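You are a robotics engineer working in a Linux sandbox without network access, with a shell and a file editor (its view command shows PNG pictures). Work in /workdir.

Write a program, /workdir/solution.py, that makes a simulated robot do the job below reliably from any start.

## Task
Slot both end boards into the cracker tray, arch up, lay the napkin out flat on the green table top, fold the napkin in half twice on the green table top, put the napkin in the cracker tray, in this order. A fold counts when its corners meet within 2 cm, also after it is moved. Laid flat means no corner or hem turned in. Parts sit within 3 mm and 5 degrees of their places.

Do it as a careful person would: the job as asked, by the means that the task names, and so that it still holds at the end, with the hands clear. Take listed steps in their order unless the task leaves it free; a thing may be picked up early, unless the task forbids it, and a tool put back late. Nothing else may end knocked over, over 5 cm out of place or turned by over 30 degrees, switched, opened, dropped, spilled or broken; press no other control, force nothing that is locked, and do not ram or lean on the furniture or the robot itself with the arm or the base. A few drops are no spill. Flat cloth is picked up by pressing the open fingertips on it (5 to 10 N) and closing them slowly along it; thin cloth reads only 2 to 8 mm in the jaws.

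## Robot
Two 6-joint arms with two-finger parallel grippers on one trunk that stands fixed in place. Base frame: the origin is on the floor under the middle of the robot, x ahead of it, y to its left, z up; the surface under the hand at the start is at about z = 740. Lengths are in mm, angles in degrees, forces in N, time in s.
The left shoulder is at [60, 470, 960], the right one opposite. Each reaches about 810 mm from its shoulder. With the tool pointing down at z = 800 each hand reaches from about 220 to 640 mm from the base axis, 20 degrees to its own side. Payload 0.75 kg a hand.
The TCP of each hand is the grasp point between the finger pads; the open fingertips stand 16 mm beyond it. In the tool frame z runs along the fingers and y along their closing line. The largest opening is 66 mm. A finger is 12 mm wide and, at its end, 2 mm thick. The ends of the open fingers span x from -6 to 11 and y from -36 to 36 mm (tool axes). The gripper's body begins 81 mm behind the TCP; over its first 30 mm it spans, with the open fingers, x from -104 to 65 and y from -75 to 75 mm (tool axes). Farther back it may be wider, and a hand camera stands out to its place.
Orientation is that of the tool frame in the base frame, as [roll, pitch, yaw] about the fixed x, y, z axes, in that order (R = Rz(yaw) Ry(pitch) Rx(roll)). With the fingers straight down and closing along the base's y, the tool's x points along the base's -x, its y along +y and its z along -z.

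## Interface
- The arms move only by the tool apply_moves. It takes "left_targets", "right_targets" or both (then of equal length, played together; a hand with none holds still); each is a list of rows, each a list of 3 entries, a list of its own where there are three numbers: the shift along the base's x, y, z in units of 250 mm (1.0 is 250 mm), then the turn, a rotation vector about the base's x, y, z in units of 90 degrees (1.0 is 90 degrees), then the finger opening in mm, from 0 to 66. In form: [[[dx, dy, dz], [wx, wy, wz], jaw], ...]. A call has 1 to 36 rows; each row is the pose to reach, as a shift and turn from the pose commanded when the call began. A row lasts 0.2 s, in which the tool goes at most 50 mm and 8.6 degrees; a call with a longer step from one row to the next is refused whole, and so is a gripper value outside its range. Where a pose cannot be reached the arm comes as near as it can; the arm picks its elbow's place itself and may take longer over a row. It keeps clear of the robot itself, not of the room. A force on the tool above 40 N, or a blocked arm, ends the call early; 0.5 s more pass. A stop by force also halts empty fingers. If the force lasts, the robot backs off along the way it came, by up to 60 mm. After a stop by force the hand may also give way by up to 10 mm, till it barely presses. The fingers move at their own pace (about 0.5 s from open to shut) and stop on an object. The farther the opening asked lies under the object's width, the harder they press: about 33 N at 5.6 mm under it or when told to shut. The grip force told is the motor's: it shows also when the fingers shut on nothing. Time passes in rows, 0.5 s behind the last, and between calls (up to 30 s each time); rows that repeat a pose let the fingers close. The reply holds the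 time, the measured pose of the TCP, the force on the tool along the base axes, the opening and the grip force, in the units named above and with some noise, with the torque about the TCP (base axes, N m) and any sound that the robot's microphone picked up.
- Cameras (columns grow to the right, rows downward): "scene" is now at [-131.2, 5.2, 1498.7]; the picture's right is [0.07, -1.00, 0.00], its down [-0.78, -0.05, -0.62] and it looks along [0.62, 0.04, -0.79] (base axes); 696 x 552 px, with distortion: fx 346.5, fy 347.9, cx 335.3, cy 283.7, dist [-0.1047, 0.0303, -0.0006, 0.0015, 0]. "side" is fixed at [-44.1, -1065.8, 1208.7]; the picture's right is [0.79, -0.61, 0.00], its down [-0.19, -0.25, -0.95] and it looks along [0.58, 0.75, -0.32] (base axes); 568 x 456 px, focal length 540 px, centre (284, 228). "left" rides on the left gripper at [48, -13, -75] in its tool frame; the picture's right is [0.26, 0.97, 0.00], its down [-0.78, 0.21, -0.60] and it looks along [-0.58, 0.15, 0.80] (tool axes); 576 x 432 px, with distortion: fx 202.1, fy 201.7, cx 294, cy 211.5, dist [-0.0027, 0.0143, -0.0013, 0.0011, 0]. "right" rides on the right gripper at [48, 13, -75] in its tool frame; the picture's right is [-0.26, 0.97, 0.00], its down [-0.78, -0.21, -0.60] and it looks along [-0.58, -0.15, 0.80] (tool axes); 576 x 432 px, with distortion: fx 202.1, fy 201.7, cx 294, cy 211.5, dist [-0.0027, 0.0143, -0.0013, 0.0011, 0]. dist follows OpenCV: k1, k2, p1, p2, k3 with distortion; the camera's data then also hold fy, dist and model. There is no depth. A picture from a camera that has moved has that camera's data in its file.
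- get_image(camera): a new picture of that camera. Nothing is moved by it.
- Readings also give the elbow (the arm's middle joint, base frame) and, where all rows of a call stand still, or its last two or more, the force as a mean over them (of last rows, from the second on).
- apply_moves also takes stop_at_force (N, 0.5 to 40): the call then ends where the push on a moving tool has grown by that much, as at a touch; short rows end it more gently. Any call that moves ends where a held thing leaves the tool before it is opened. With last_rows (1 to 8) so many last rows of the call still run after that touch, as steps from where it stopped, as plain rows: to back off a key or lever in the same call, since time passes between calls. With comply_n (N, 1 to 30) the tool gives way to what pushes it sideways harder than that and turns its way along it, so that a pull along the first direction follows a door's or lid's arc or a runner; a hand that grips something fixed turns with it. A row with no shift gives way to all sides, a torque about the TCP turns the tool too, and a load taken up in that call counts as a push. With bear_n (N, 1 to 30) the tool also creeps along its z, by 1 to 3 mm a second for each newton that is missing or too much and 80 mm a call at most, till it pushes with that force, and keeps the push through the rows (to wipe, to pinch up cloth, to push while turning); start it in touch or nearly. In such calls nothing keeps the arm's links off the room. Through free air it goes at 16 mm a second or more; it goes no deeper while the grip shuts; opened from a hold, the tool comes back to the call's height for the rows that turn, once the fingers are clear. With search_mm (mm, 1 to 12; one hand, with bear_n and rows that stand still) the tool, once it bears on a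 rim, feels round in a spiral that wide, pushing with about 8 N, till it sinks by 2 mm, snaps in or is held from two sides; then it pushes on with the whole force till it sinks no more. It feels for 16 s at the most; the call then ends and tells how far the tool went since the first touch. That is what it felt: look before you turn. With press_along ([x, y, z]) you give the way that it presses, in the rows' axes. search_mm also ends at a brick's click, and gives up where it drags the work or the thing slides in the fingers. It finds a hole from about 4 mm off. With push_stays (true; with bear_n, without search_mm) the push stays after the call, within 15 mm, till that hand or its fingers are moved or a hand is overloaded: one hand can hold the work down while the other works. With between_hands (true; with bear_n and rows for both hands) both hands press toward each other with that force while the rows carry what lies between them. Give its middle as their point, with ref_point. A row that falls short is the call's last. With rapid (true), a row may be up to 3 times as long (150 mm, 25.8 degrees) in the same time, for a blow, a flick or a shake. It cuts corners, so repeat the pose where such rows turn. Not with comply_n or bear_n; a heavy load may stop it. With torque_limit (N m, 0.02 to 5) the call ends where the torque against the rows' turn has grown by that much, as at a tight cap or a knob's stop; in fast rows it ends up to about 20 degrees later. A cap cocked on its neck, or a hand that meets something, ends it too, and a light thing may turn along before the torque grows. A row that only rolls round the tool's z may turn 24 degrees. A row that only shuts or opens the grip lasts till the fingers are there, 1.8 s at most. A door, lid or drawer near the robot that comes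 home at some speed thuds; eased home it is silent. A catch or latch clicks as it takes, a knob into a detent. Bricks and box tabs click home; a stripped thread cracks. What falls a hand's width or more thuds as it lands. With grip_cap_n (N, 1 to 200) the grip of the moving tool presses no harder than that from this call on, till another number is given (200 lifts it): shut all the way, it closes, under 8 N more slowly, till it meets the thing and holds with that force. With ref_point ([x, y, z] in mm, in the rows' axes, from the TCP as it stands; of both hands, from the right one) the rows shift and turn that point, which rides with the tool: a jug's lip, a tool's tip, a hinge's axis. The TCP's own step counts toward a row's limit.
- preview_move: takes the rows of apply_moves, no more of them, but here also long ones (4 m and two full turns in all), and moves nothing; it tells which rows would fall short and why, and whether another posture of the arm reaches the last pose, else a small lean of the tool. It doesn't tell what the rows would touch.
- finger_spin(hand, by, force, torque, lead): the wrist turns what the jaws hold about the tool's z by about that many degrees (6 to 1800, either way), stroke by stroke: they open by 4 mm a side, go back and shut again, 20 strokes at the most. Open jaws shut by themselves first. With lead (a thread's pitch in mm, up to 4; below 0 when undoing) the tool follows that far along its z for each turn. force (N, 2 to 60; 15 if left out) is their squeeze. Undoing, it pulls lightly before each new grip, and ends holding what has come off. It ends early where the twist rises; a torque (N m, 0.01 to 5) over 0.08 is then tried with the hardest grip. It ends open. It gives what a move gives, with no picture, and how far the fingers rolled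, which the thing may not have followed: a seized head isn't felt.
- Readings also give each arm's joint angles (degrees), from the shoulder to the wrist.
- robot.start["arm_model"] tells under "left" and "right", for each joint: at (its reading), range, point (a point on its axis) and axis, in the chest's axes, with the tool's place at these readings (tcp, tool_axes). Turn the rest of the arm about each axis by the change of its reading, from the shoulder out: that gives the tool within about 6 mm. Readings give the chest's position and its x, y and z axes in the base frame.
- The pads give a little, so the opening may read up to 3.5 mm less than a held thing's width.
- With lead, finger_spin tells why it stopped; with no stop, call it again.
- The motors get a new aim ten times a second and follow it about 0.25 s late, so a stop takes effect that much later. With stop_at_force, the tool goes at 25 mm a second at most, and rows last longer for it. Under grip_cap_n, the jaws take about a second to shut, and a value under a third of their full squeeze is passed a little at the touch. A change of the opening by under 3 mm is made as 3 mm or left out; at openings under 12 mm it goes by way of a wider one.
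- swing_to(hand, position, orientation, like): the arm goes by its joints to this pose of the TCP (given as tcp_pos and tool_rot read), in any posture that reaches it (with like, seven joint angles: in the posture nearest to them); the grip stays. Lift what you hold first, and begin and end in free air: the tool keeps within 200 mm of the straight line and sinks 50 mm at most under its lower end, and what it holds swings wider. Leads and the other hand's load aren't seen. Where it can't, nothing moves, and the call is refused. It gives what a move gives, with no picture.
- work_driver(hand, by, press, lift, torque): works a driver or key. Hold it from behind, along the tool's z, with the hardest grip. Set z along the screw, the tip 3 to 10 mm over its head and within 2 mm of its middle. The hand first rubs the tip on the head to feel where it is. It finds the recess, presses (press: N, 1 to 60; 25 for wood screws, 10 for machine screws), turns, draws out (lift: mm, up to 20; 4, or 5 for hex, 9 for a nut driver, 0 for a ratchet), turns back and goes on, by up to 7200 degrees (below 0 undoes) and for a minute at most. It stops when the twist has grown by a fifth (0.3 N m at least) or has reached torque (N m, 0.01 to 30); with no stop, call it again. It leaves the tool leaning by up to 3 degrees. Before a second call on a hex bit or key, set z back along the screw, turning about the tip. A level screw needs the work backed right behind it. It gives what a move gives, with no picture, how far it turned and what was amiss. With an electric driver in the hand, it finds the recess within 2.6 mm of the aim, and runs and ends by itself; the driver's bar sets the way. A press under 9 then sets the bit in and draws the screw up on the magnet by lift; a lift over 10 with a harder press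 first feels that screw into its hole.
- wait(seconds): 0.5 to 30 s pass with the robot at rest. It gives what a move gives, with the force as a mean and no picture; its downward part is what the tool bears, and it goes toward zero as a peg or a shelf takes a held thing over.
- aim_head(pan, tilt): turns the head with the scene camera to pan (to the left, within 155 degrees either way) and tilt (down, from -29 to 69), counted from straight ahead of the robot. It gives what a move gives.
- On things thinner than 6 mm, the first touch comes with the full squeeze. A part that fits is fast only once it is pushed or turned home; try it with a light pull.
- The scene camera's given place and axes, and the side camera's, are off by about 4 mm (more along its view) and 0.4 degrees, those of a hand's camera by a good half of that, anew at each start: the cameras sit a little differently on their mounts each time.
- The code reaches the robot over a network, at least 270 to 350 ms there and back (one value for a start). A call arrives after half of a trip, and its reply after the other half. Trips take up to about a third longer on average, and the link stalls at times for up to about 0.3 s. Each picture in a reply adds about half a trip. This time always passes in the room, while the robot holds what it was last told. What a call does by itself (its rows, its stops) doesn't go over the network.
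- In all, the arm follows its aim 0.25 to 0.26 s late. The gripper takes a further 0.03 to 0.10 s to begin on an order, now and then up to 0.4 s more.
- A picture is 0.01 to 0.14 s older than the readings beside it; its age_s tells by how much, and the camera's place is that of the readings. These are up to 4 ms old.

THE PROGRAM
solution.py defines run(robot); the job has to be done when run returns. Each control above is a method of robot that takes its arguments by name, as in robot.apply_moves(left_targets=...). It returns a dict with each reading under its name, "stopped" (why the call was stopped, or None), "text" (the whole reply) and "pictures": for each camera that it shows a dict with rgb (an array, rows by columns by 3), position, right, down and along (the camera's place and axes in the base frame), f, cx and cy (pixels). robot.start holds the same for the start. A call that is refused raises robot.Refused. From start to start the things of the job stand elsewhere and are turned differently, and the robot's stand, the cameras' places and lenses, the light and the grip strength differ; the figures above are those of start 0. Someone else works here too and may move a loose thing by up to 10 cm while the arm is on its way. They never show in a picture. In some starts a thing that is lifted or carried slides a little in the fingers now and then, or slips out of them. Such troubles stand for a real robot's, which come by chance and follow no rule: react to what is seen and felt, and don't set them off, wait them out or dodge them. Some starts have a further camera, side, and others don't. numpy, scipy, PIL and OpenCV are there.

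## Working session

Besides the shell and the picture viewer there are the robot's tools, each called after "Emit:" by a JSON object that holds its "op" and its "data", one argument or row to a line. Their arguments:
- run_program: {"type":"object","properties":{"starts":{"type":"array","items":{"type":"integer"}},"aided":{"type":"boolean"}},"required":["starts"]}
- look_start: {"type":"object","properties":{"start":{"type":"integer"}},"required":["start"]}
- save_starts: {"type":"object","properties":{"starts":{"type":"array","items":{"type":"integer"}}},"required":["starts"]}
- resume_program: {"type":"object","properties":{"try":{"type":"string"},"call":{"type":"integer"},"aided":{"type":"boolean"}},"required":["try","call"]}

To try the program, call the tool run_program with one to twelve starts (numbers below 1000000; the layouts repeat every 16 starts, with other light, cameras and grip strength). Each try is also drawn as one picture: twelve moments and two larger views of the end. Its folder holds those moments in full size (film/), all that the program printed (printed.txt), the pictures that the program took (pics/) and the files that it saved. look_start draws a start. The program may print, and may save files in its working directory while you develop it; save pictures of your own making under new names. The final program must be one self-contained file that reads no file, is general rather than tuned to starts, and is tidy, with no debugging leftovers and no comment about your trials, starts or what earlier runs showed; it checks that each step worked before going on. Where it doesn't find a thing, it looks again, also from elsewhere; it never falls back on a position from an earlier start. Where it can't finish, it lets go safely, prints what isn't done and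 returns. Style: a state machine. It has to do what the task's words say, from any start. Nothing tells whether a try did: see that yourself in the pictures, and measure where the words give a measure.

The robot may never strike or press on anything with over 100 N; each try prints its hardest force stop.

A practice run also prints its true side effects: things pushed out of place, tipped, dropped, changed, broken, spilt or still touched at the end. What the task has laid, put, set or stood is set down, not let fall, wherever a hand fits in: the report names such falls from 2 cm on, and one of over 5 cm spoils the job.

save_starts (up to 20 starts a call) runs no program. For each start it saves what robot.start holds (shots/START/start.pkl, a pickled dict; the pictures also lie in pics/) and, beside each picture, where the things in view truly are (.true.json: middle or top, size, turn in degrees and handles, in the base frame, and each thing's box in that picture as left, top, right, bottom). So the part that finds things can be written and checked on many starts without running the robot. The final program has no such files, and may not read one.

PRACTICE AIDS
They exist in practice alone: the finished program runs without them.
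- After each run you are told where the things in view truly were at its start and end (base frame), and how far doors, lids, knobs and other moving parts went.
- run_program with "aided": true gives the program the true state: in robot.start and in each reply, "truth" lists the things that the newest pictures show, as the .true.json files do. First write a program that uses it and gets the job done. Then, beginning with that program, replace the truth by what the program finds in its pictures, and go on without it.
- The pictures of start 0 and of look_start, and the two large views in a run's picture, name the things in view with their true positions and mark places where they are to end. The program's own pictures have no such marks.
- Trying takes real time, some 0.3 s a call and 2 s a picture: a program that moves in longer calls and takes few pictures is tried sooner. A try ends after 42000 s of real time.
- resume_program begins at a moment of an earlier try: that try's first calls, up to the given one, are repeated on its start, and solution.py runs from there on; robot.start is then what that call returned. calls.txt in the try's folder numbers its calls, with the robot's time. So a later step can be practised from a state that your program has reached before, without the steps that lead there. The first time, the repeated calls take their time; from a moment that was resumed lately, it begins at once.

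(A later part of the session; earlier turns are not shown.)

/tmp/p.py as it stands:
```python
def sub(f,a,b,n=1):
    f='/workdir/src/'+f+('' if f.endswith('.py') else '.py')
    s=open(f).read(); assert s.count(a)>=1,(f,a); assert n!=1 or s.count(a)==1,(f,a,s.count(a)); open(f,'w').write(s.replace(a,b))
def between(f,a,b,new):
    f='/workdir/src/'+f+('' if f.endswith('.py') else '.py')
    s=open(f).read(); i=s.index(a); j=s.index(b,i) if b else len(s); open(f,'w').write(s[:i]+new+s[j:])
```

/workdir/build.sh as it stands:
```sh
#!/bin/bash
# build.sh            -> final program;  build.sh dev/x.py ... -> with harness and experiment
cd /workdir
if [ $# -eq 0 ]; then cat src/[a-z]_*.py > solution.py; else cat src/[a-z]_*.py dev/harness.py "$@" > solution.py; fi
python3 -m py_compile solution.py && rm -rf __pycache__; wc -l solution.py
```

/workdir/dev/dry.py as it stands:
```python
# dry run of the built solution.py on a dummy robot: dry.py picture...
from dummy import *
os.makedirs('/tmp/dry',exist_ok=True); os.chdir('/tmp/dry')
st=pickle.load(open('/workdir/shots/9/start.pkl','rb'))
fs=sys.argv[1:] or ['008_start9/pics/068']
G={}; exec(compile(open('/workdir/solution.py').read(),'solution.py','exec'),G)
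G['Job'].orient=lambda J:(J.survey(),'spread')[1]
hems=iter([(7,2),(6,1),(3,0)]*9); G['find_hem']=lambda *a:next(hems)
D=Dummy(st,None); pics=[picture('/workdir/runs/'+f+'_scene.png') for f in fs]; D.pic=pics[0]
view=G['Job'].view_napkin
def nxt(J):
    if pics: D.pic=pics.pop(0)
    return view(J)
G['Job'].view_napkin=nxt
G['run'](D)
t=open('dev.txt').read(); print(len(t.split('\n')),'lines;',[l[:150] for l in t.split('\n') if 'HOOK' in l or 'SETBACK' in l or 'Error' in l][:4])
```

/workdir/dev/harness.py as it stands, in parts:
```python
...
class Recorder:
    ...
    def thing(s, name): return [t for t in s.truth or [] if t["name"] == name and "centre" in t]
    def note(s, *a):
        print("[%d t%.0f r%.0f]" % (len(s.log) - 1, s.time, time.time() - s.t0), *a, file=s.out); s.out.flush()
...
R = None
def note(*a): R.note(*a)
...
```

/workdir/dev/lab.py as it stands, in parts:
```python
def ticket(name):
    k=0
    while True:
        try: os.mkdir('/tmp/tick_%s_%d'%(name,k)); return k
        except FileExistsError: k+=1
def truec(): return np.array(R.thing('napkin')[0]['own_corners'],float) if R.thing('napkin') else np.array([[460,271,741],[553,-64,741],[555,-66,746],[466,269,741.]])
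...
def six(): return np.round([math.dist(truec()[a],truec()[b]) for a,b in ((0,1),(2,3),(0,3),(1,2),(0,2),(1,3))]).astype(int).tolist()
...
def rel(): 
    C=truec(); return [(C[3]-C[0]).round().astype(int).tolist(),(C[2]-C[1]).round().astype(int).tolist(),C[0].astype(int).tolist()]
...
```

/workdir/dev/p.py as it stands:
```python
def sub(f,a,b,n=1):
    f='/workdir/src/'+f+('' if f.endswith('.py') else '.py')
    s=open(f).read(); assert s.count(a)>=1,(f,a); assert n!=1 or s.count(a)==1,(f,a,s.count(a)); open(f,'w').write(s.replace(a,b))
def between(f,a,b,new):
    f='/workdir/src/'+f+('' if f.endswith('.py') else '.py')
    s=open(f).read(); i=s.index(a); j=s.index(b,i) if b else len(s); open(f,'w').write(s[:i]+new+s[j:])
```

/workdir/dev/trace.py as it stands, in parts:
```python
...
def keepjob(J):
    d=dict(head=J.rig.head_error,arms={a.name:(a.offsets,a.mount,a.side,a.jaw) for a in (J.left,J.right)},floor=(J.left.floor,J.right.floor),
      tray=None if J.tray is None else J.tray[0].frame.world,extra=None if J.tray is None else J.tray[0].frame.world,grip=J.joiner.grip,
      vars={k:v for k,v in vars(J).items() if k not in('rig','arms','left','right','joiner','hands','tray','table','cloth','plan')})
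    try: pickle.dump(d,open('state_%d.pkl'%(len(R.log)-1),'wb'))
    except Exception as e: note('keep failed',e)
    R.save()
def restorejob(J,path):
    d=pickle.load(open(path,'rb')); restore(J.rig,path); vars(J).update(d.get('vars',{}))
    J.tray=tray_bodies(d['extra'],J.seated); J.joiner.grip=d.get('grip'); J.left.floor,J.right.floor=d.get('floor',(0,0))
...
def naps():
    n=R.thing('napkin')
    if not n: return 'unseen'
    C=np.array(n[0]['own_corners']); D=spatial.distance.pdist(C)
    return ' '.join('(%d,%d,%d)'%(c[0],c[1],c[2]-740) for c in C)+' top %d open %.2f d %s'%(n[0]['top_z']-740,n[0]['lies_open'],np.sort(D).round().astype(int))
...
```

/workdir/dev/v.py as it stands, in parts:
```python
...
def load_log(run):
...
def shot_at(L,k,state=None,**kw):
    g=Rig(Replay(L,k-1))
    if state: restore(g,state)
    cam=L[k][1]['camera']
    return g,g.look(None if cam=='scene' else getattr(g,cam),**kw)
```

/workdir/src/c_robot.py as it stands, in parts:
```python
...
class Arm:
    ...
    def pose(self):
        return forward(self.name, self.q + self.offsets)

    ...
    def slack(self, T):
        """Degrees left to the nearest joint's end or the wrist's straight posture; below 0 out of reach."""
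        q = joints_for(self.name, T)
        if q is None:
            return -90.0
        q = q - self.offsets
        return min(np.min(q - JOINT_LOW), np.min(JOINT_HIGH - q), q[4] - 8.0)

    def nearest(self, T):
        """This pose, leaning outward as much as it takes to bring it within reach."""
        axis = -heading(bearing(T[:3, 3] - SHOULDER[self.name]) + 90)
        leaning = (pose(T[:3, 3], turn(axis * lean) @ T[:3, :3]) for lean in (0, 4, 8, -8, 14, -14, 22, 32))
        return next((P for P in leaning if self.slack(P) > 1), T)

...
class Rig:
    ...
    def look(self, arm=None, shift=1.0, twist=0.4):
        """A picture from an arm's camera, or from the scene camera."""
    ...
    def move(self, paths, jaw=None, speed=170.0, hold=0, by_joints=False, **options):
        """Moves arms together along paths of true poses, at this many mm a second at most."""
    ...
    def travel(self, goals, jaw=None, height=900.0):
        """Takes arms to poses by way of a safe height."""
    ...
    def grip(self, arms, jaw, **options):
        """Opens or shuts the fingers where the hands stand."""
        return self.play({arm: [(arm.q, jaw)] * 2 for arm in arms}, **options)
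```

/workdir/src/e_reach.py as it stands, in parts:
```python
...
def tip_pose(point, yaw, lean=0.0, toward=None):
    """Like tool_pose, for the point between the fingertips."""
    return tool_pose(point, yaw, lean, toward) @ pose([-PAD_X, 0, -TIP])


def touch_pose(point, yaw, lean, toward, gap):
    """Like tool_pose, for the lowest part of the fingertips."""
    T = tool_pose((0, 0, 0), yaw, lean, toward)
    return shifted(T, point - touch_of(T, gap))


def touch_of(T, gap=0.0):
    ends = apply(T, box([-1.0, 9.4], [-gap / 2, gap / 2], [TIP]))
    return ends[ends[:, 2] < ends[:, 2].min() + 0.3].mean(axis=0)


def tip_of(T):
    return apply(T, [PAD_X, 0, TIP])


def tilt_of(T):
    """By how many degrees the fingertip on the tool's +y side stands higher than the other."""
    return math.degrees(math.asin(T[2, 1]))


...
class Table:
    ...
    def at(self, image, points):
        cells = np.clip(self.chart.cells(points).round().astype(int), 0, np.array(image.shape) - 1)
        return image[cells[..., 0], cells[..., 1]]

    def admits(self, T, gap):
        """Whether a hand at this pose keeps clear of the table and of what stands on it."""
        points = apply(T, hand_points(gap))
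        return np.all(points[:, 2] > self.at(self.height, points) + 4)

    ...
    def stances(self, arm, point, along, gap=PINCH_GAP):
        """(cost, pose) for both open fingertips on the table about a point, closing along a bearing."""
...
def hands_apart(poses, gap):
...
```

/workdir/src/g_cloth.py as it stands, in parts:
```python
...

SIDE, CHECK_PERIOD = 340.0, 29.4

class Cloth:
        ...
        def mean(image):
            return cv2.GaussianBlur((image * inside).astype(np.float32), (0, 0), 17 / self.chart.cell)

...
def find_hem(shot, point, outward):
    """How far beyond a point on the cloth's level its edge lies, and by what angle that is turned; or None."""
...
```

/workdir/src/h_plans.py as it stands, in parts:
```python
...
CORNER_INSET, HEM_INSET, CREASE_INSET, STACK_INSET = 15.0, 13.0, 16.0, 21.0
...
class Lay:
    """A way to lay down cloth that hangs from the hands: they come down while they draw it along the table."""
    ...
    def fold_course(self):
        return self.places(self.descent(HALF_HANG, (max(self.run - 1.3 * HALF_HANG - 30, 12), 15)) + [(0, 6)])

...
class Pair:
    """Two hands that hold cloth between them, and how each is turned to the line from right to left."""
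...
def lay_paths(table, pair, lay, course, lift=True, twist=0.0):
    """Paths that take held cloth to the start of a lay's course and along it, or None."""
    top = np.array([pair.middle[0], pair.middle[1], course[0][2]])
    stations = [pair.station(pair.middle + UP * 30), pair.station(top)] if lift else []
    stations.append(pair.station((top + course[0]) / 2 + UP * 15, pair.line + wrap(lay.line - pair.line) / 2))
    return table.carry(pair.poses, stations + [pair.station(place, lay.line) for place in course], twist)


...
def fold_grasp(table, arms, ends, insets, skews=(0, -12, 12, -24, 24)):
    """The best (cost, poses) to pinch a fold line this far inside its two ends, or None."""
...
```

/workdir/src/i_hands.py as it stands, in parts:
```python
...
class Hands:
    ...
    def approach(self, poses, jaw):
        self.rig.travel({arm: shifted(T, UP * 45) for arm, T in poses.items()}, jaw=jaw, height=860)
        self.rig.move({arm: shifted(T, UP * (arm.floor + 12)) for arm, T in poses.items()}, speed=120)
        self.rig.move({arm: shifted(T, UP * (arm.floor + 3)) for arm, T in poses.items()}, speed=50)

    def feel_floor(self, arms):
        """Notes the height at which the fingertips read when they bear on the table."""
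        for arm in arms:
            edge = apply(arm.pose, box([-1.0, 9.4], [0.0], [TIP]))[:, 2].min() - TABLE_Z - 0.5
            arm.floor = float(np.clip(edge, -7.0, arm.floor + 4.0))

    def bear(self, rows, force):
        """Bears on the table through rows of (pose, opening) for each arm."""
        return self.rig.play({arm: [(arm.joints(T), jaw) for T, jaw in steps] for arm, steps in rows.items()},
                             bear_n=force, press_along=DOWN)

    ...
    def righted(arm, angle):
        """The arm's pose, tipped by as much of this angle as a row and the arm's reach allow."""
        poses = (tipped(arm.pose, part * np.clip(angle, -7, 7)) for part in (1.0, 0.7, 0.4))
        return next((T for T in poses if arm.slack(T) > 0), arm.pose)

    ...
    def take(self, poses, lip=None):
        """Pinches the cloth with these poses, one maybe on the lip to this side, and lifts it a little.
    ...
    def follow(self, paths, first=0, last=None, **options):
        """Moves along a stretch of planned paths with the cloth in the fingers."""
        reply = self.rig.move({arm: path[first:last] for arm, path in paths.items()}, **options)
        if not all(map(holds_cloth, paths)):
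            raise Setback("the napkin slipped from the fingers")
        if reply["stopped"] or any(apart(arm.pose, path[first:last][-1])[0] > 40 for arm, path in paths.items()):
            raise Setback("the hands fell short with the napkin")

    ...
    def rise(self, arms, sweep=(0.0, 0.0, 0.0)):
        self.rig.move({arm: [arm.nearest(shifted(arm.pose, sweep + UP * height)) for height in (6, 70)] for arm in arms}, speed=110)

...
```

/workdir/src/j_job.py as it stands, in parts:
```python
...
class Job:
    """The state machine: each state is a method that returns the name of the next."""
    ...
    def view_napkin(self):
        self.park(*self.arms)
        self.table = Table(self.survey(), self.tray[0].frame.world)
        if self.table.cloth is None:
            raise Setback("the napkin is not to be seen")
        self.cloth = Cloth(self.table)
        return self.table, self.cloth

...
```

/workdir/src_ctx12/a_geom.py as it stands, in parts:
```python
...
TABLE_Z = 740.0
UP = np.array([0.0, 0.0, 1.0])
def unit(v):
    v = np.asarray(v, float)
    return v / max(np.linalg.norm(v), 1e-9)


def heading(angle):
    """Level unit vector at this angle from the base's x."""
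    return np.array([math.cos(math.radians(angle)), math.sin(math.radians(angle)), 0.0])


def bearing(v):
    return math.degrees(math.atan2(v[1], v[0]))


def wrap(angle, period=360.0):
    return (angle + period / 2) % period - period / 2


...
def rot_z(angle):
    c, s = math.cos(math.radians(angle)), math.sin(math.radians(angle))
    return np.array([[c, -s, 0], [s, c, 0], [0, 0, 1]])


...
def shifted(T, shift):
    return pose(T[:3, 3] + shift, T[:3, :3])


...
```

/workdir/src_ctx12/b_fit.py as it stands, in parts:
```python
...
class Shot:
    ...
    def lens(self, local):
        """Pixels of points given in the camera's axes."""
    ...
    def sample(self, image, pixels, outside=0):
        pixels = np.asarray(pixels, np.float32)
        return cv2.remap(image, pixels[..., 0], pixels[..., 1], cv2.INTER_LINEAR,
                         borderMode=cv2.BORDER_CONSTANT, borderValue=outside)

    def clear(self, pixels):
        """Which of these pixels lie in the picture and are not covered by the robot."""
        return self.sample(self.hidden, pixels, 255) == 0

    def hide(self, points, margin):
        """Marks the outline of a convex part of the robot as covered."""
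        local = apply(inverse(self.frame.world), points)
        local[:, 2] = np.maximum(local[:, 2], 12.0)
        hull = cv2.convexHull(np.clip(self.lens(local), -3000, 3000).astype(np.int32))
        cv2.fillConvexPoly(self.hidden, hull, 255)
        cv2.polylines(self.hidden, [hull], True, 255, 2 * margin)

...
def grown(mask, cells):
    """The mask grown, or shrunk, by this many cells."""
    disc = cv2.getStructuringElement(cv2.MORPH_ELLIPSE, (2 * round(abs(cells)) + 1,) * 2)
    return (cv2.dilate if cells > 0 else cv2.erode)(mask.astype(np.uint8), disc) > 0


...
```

```bash
cd /workdir/dev; cat > /tmp/ed.py <<'E'
import sys; sys.path.insert(0,'/workdir/dev')
from p import *
sub('b_fit','''        local[:, 2] = np.maximum(local[:, 2], 12.0)
        hull = cv2.convexHull(np.clip(self.lens(local), -3000, 3000).astype(np.int32))
''','''        ahead, behind = local[local[:, 2] > 12], local[local[:, 2] <= 12]
        if not len(ahead):
            return
        local = np.vstack([ahead] + [a + (behind - a) * (a[2] - 12) / (a[2] - behind[:, 2:]) for a in ahead])
        hull = cv2.convexHull(np.clip(self.lens(local), -30000, 30000).astype(np.int32))
''')
sub('g_cloth','SIDE, CHECK_PERIOD = 340.0, 29.4','SIDE, CHECK_PERIOD = 340.0, 29.8')
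open('/workdir/src/g_cloth.py','a').write('''

def find_checks(shot, point, along):
    """How far from a point, in this direction, the nearest line between two stripes lies, and by what angle it is turned."""
    u, v = np.meshgrid(np.arange(-46, 46.1), np.arange(-46, 46.1), indexing="ij")
    points = point + u[..., None] * along + v[..., None] * np.cross(UP, along)
    pixels = shot.pixels(points.reshape(-1, 3)).reshape(*u.shape, 2)
    seen = grown(shot.clear(pixels) & (shot.sample(shot.red, pixels) > 0.1) & (shot.sample(shot.light, pixels) > 0.3), -2)
    if seen.sum() < 900:
        return None
    u, v, yellow, fits = u[seen], v[seen], shot.sample(shot.yellow, pixels)[seen], []
    for slant in np.arange(-14, 14.1):
        phases = 2 * math.pi / CHECK_PERIOD * rot_z(-slant)[:2, :2] @ [u, v]
        weights, miss = np.linalg.lstsq(np.c_[np.cos(phases.T), np.sin(phases.T), np.ones(len(u))], yellow, rcond=None)[:2]
        fits.append((miss[0] / len(u) / yellow.var(), slant, math.degrees(math.atan2(weights[2], weights[0]))))
    miss, slant, phase = min(fits)
    return (wrap(phase + 90, 180) / 360 * CHECK_PERIOD, slant) if miss < 0.6 else None
''')
E
python3 /tmp/ed.py; cat > t52.py <<'E'
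from v import *
L=load_log('054'); st='/workdir/runs/026_start0/state_59.pkl'
g,sh=shot_at(L,18,st); a=g.left; out=heading(17); p=np.r_[touch_of(a.pose)[:2],741.5]; along=np.cross(UP,out)
print(find_hem(sh,p,out),[find_checks(sh,p+k*along,along) for k in (-5,0,5,10)], find_checks(sh,p+UP*2,along))
u, v = np.meshgrid(np.arange(-60, 61, .5), np.arange(-60, 24.1, 0.5), indexing="ij")
px=sh.pixels((p+u[...,None]*along+v[...,None]*out).reshape(-1,3)).reshape(*u.shape,2)
im=sh.sample(sh.rgb,px)[:,:,::-1].astype(np.uint8); cl=sh.clear(px); im2=im.copy(); im2[~cl]//=3
o=find_checks(sh,p,along)[0]; im[int(round((o+60)*2)),::3]=(0,0,255)
cv2.imwrite('/workdir/v/a.png',cv2.resize(np.hstack([im,im2]),None,fx=2,fy=2))
E
python3 t52.py
```

```text
(np.float64(5.9973293556961345), 2.9190641438408376) [(4.054286698225711, np.float64(-6.0)), (-0.7699507472761994, np.float64(-6.0)), (-5.480158995413256, np.float64(-6.0)), (4.47199999980871, np.float64(-6.0))] (-1.15857149059883, np.float64(-6.0))
```

View /workdir/v/a.png

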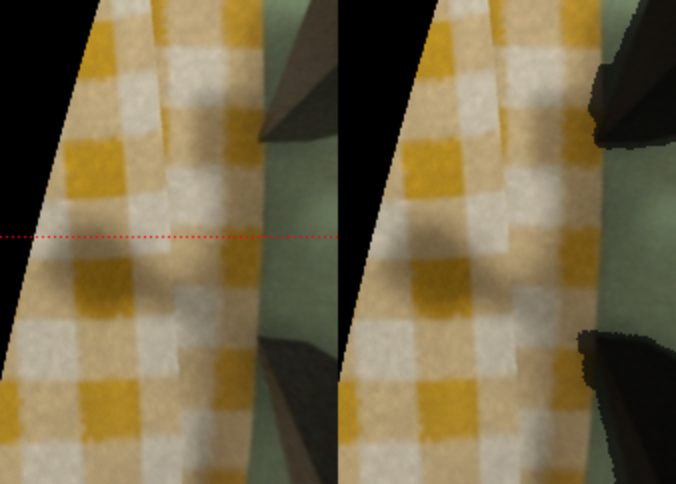

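```bash
cd /workdir
cat >> dev/lab.py <<'E'
class Layers:
    """contraction of both layers either side of a hand"""
    def __init__(s,arm):
        s.arm=arm; C=truec(); o=np.argsort(np.linalg.norm(C-C[0],axis=1)); s.pr=[(0,1),(3,2)] if o[1]==3 else [(0,3),(1,2)]
        s.pr.sort(key=lambda p:C[list(p),2].sum()); p,q=s.pr[0]; s.u=unit((C[q]-C[p])*[1,1,0]); s.first=s.now()
    def now(s): C=truec(); return np.array([[(s.arm.tip-C[p])@s.u,(C[q]-s.arm.tip)@s.u] for p,q in s.pr])
    def __call__(s): return 'g%.1f '%s.arm.gap+' '.join('%d+%d'%tuple(r) for r in (s.first-s.now()).round())
def tread(H,arm,T,outward,inset,beside,gap,force,within=1.8):
    H.approach({arm:T},gap); level=TABLE_Z+arm.floor; along=np.cross(UP,outward); out=[]; goal=touch_of(T)
    for attempt in range(4):
        shot=H.rig.look(arm); here=np.r_[touch_of(arm.pose)[:2],level+1]
        hem=find_hem(shot,here,outward); ch=find_checks(shot,here-outward*12,along)
        if hem is None or ch is None: out.append('unseen %s %s'%(hem,ch)); break
        want=(goal-here)@along; side=want+wrap(ch[0]+beside-want,CHECK_PERIOD/2)
        goal=here+side*along+(hem[0]-inset)*outward; out.append('(%.1f %.1f %d)'%(side,hem[0]-inset,ch[1]))
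        if attempt and (abs(side)<within and abs(hem[0]-inset)<5 or attempt==3): break
        T=shifted(T,np.r_[goal[:2],level]-touch_of(T))
        if attempt: H.rig.move({arm:shifted(arm.pose,UP*10)},speed=50)
        H.rig.move({arm:[shifted(T,UP*h) for h in (10,3)]},speed=40,hold=1)
        H.bear({arm:[(arm.pose,gap)]*3},force); L=H.righted(arm,-1.3*tilt_of(arm.pose)); H.bear({arm:[(L,gap)]*2},force)
        H.feel_floor([arm]); level=touch_of(arm.pose)[2]
    return ' '.join(out)
E
cat > dev/e37.py <<'E'
def site(J,s,gap,force,stages,inset=10):
    H,arm=J.hands,J.left; C=truec(); a,b=C[0].copy(),C[1].copy(); a[2]=b[2]=740; along=unit(a-b); outward=np.cross(along,UP)
    P=(a+b)/2+s*along-inset*outward
    T=min(J.table.stances(arm,P,bearing(along),gap),key=lambda o:o[0])[1]
    line='s%d g%d F%d %s '%(s,gap,force,rel()[:2])+tread(H,arm,T,outward,inset,s,gap,force); Y=Layers(arm); P=arm.pose
    for gs in stages:
        H.bear({arm:[(arm.pose,g) for g in gs]},force); line+=' | '+Y()
    if s==0: J.rig.look(arm)
    J.rig.move({arm:[shifted(P,UP*30)]},speed=80,hold=1); line+=' | up '+Y(); J.rig.look(arm)
    note(line); print(line)
    J.rig.move({arm:[shifted(P,UP*3)]},speed=80); H.bear({arm:[(arm.pose,0.0)]*2+[(arm.pose,46)]},5); H.rise([arm])
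def experiment(R):
    J=Job(R); restorejob(J,'/workdir/runs/026_start0/state_75.pkl'); J.view_napkin(); k=ticket('e37')
    for s in (0,86.6,-86.6):
        site(J,s,55,(5,10)[k%2],[(48,41,34,27,20,14),(0,)])
E
./build.sh dev/trace.py dev/lab.py dev/e37.py; cd dev; sed -i "s/^hems=iter.*/hems=iter([(7,2),(10,1),(10,0)]*19); G['find_hem']=lambda *a:next(hems); G['find_checks']=lambda *a:(0.5,1)/" dry.py; python3 dry.py 037_start0/pics/103; rm -rf /tmp/tick_*
```

```text
2437 solution.py
s0 g55 F5 [[6, -2, 0], [2, -2, 5]] (0.5 -3.0 1) (0.5 0.0 1) | g14.0 0+0 0+0 | g2.0 0+0 0+0 | up g2.0 2+-2 2+-2
s86 g55 F5 [[6, -2, 0], [2, -2, 5]] (-2.3 0.0 1) (-2.3 -3.0 1) (-2.3 0.0 1) (-2.3 0.0 1) | g14.0 0+0 0+0 | g2.0 0+0 0+0 | up g2.0 1+-1 1+-1
along),gap),key=lambda o:o[0])[1]
      ~~~^^^^^^^^^^^^^^^^^^^^^^^^^^^^^^^^^^^^^^^^^^^^^^^^^^^^^^^^^^^^^
ValueError: min() iterable argument is empty

calls 43 sim 51 real 1
17 lines; ['ValueError: min() iterable argument is empty']
```

```bash
cd /workdir; sed -i 's/(0,86.6,-86.6)/(0,64.95,129.9)/' dev/e37.py; ./build.sh dev/trace.py dev/lab.py dev/e37.py; cd dev; python3 dry.py 037_start0/pics/103 | tail -2; rm -rf /tmp/tick_*
```

```text
2437 solution.py
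calls 68 sim 79 real 1
6 lines; []
```

Emit:
{"op": "resume_program", "data": {
  "try": "026_start0",
  "call": 75,
  "aided": true
}}

```text
start 0: the program ran to its end; ended at 300 s after 53 calls; force stops 0; side effects: none; picture: runs/055_start0/film.png
truly, at the start (base frame, mm): cracker tray middle [418.0, -350.0, 761.0], turned -8.0 degrees; end board middle [612.0, -293.0, 775.0], turned -100.0 degrees; end board middle [655.0, -301.0, 775.0], turned -100.0 degrees; napkin middle [425.0, 376.0, 759.0], its own corners [[376.0, 390.0, 740.0], [350.0, 308.0, 741.0], [526.0, 376.0, 741.0], [437.0, 501.0, 741.0]], 28% lying open; green table top top [595.0, 40.0, 740.0], turned -90.0 degrees; cracker tray top [418.0, -350.0, 748.0], turned -8.0 degrees; pineapple pulp bundle middle [365.0, -740.0, 763.0], turned -90.0 degrees; small saucer middle [365.0, -740.0, 748.0], turned -90.0 degrees; juice glass middle [345.0, -855.0, 765.0], turned -90.0 degrees; wooden piston middle [400.0, -635.0, 763.0], turned -90.0 degrees; perforated sleeve middle [535.0, -665.0, 775.0], turned -90.0 degrees; juice pan middle [519.0, -815.0, 753.0], turned -90.0 degrees; press frame middle [472.0, -1040.0, 858.0], turned -90.0 degrees
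truly, at the end (base frame, mm): cracker tray middle [418.0, -350.0, 761.0], turned -8.0 degrees; end board middle [612.0, -293.0, 775.0], turned -100.0 degrees; end board middle [655.0, -301.0, 775.0], turned -100.0 degrees; napkin middle [445.0, 92.0, 742.0], its own corners [[468.0, 284.0, 741.0], [563.0, -51.0, 741.0], [566.0, -51.0, 746.0], [499.0, 254.0, 743.0]], 51% lying open; green table top top [595.0, 40.0, 740.0], turned -90.0 degrees; cracker tray top [418.0, -350.0, 748.0], turned -8.0 degrees; leaflet middle [762.0, 117.0, 873.0], turned -90.0 degrees; wooden piston middle [400.0, -635.0, 763.0], turned -90.0 degrees; pineapple pulp bundle middle [365.0, -740.0, 763.0], turned -90.0 degrees; small saucer middle [365.0, -740.0, 748.0], turned -90.0 degrees; perforated sleeve middle [535.0, -665.0, 775.0], turned -90.0 degrees
s0 g55 F5 [[6, -2, 0], [2, -2, 5]] (-3.1 10.3 1) (1.1 0.2 0) | g12.5 7+6 23+18 | g4.9 7+6 23+18 | up g1.5 9+4 28+18
s64 g55 F5 [[23, -16, 0], [5, 6, 6]] (-2.6 10.1 -4) (2.3 1.2 -4) (3.8 2.4 -4) (-2.9 -0.7 -5) | g14.2 1+2 21+0 | g1.7 4+1 29+-1 | up g1.7 6+-2 35+-5
s129 g55 F5 [[29, -23, 0], [5, 4, 6]] unseen None (-6.501402840835563, np.float64(-6.0)) | g14.1 -11+8 1+5 | g1.7 -16+12 2+8 | up g1.7 -15+9 4+5
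calls 53 sim 300 real 760
```

```bash
cd /workdir
cat > dev/e38.py <<'E'
def cs(): return ' '.join('(%d,%d,%d)'%(c[0],c[1],c[2]-740) for c in truec())
def say(tag,J,*looks):
    line='%s %s g%.1f/%.1f'%(tag,cs(),J.left.gap,J.right.gap); print(line); note(line,st(J.arms))
    for a in looks: J.rig.look(a)
def fold1(J):
    H=J.hands; c=J.cloth.corners; m=(c+np.roll(c,-1,axis=0))/2
    poses=min(filter(None,[fold_grasp(J.table,J.arms,e,(HEM_INSET,HEM_INSET)) for e in (m[[0,2]],m[[1,3]])]),key=lambda g:g[0])[1]
    lay=Lay((445,133),90,-1,225); paths=lay_paths(J.table,Pair(poses,ease=0.0),lay,lay.fold_course())
    H.take(poses); H.follow(paths,0,-4,speed=130,hold=3); H.follow(paths,-4,None,speed=110); H.rig.grip(J.arms,24); H.rise(J.arms)
    say('fold1',J,J.right); print(naps()[-48:-28]); J.view_napkin(); keepjob(J)
def pairs():
    C=truec() if R.thing('napkin') else np.array([[293,-40,741],[293,306,741],[294,306,742],[293,-41,742.]]); o=np.argsort(C[:,1]); D1,D2=C[o[:2]].mean(0),C[o[2:]].mean(0); D1[2]=D2[2]=740; return D1,D2
def aimed(arm,point,yaw,du,dv,u,v):
    """fingers pointing du degrees toward u and dv toward v"""
    d=u*math.tan(math.radians(du))+v*math.tan(math.radians(dv)); T=tip_pose(point+UP*arm.floor,yaw,math.degrees(math.atan(np.linalg.norm(d))),bearing(d))
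    if arm.slack(T)<2: note('NEAR LIMIT',arm.name,point,du,dv,arm.slack(T))
    return arm.nearest(T)
def corners(J):
    H,rig,L,Rt=J.hands,J.rig,J.left,J.right; D1,D2=pairs(); u=unit(D2-D1); v=np.cross(UP,u); at=lambda a,w,z=0:D1+a*u-w*v+UP*z
    yl,yr=bearing(-u),bearing(v); G=60
    K=touch_pose(at(12,152),yl,20,bearing(-u),46)
    W=lambda a,w,z=2:touch_pose(at(a,w,z+Rt.floor),yr,42,bearing(u),G)
    note('apart',hands_apart([K,W(-10,62)],46),J.table.admits(W(-10,62,4),G))
    H.approach({L:K},46); H.bear({L:[(L.pose,46)]*3},3); H.feel_floor([L]); say('astride',J,L)
    rig.move({L:shifted(L.pose,UP*5)},speed=40,hold=1); rig.grip([L],0); say('K shut',J,L)
    rig.travel({Rt:W(-25,45,45)},jaw=G,height=860); rig.move({Rt:[W(-14,55,12),W(-10,58,3)]},speed=70)
    rig.move({L:[aimed(L,at(20,145,40),yl,-25,0,u,v),aimed(L,at(36,122,85),yl,-30,5,u,v)]},speed=70,hold=1); say('peeled',J,Rt,None)
    rig.move({Rt:W(32,60)},speed=40,hold=1); say('in',J,Rt)
    rig.move({Rt:W(24,24)},speed=40,hold=1); say('traced',J,Rt)
    rig.move({Rt:shifted(Rt.pose,-np.sign(Rt.pose[2,1])*Rt.pose[:3,1]*0+UP*2)},jaw=0,hold=3); say('D shut',J,Rt)
    keepjob(J); return u,v,D1
def over(J,u,v,D1):
    H,rig,L,Rt=J.hands,J.rig,J.left,J.right; yl,yr=bearing(-u),bearing(v); at=lambda a,w,z=0:D1+a*u-w*v+UP*z
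    def S(a,z,ru,rv,lu,lv,spin,ease=10,side=0): return aimed(L,at(a,152-ease+side,z),yl-spin,lu,lv,u,v),aimed(Rt,at(a,24+side,z),yr,ru,rv,u,v)
    def go(*ss,**k):
        for l,r in ss:
            if not hands_apart([l,r],2): note('CLOSE',tip_of(l),tip_of(r))
        reply=rig.move({L:[s[0] for s in ss],Rt:[s[1] for s in ss]},**k)
    go(S(20,90,35,-8,-25,8,0),S(-80,165,25,-18,-32,0,0),speed=100,hold=1); say('dragged',J,None)
    go(S(-55,160,15,-22,-28,5,45,16),S(-30,150,10,-24,-22,8,90,18),speed=80,hold=2); say('upright',J,None,Rt,L)
    end=(pairs()[1]-D1)@u; side=-(pairs()[1]-D1)@v
    go(S(end-125,112,5,-22,-15,10,135,14,side),S(end-65,55,0,-18,-10,10,170,8,side),speed=80,hold=1); say('short',J,None,Rt,L)
    end=(pairs()[1]-D1)@u; side=-(pairs()[1]-D1)@v
    l,r=S(end-24,8,0,-12,-8,10,180,2,side); go((shifted(l,u*12),r),speed=60,hold=1); say('down',J,Rt,L)
    rig.grip([L,Rt],{L:20,Rt:34}[Rt]); say('open',J,Rt)
    rig.move({L:[shifted(L.pose,-v*16+UP*5),shifted(L.pose,-v*16+UP*70)],Rt:[shifted(Rt.pose,u*32+UP*2),shifted(Rt.pose,u*32+UP*70)]},speed=70); say('off',J,Rt,L)
    J.view_napkin(); print(six(),naps()[-48:]); keepjob(J)
def experiment(R):
    J=Job(R); restorejob(J,'/workdir/runs/026_start0/state_59.pkl'); J.view_napkin(); fold1(J); over(J,*corners(J))
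E
./build.sh dev/trace.py dev/lab.py dev/e38.py; cd dev; python3 dry.py 026_start0/pics/078 040_start0/pics/097 | tail -8; grep -E "LIMIT|CLOSE|apart" /tmp/dry/dev.txt; rm -rf /tmp/tick_*
```

```text
2471 solution.py
dragged (460,271,1) (553,-64,1) (555,-66,6) (466,269,1) g2.0/2.0
upright (460,271,1) (553,-64,1) (555,-66,6) (466,269,1) g2.0/2.0
"solution.py", line 499, in joints
    raise Setback(f"a pose is out of the {self.name} arm's reach")
Setback: a pose is out of the right arm's reach

calls 40 sim 67 real 2
57 lines; []
[15 t33 r1] apart False True
[34 t59 r1] NEAR LIMIT left [ 434.9 -120.7  905. ] -32 0 -90.0
[34 t59 r1] CLOSE [435.  -20.7 836.3] [317.  -20.5 834.5]
[34 t59 r1] CLOSE [ 435.3 -121.3  912. ] [ 316.9 -120.5  909.5]
[36 t62 r1] NEAR LIMIT left [428.9 -95.7 900. ] -28 5 -90.0
[36 t62 r1] NEAR LIMIT left [427.  -70.7 890. ] -22 8 -90.0
[36 t62 r1] CLOSE [429.9 -97.1 907.3] [316.9 -95.5 904.5]
[36 t62 r1] CLOSE [428.1 -72.3 896.6] [317.  -70.5 894.5]
[40 t67 r2] NEAR LIMIT right [317.3 181.  852. ] 5 -22 -90.0
[40 t67 r2] NEAR LIMIT right [317.4 241.  795. ] 0 -18 -90.0
[40 t67 r2] CLOSE [437.4 240.8 801.3] [317.4 241.  799.5]
```

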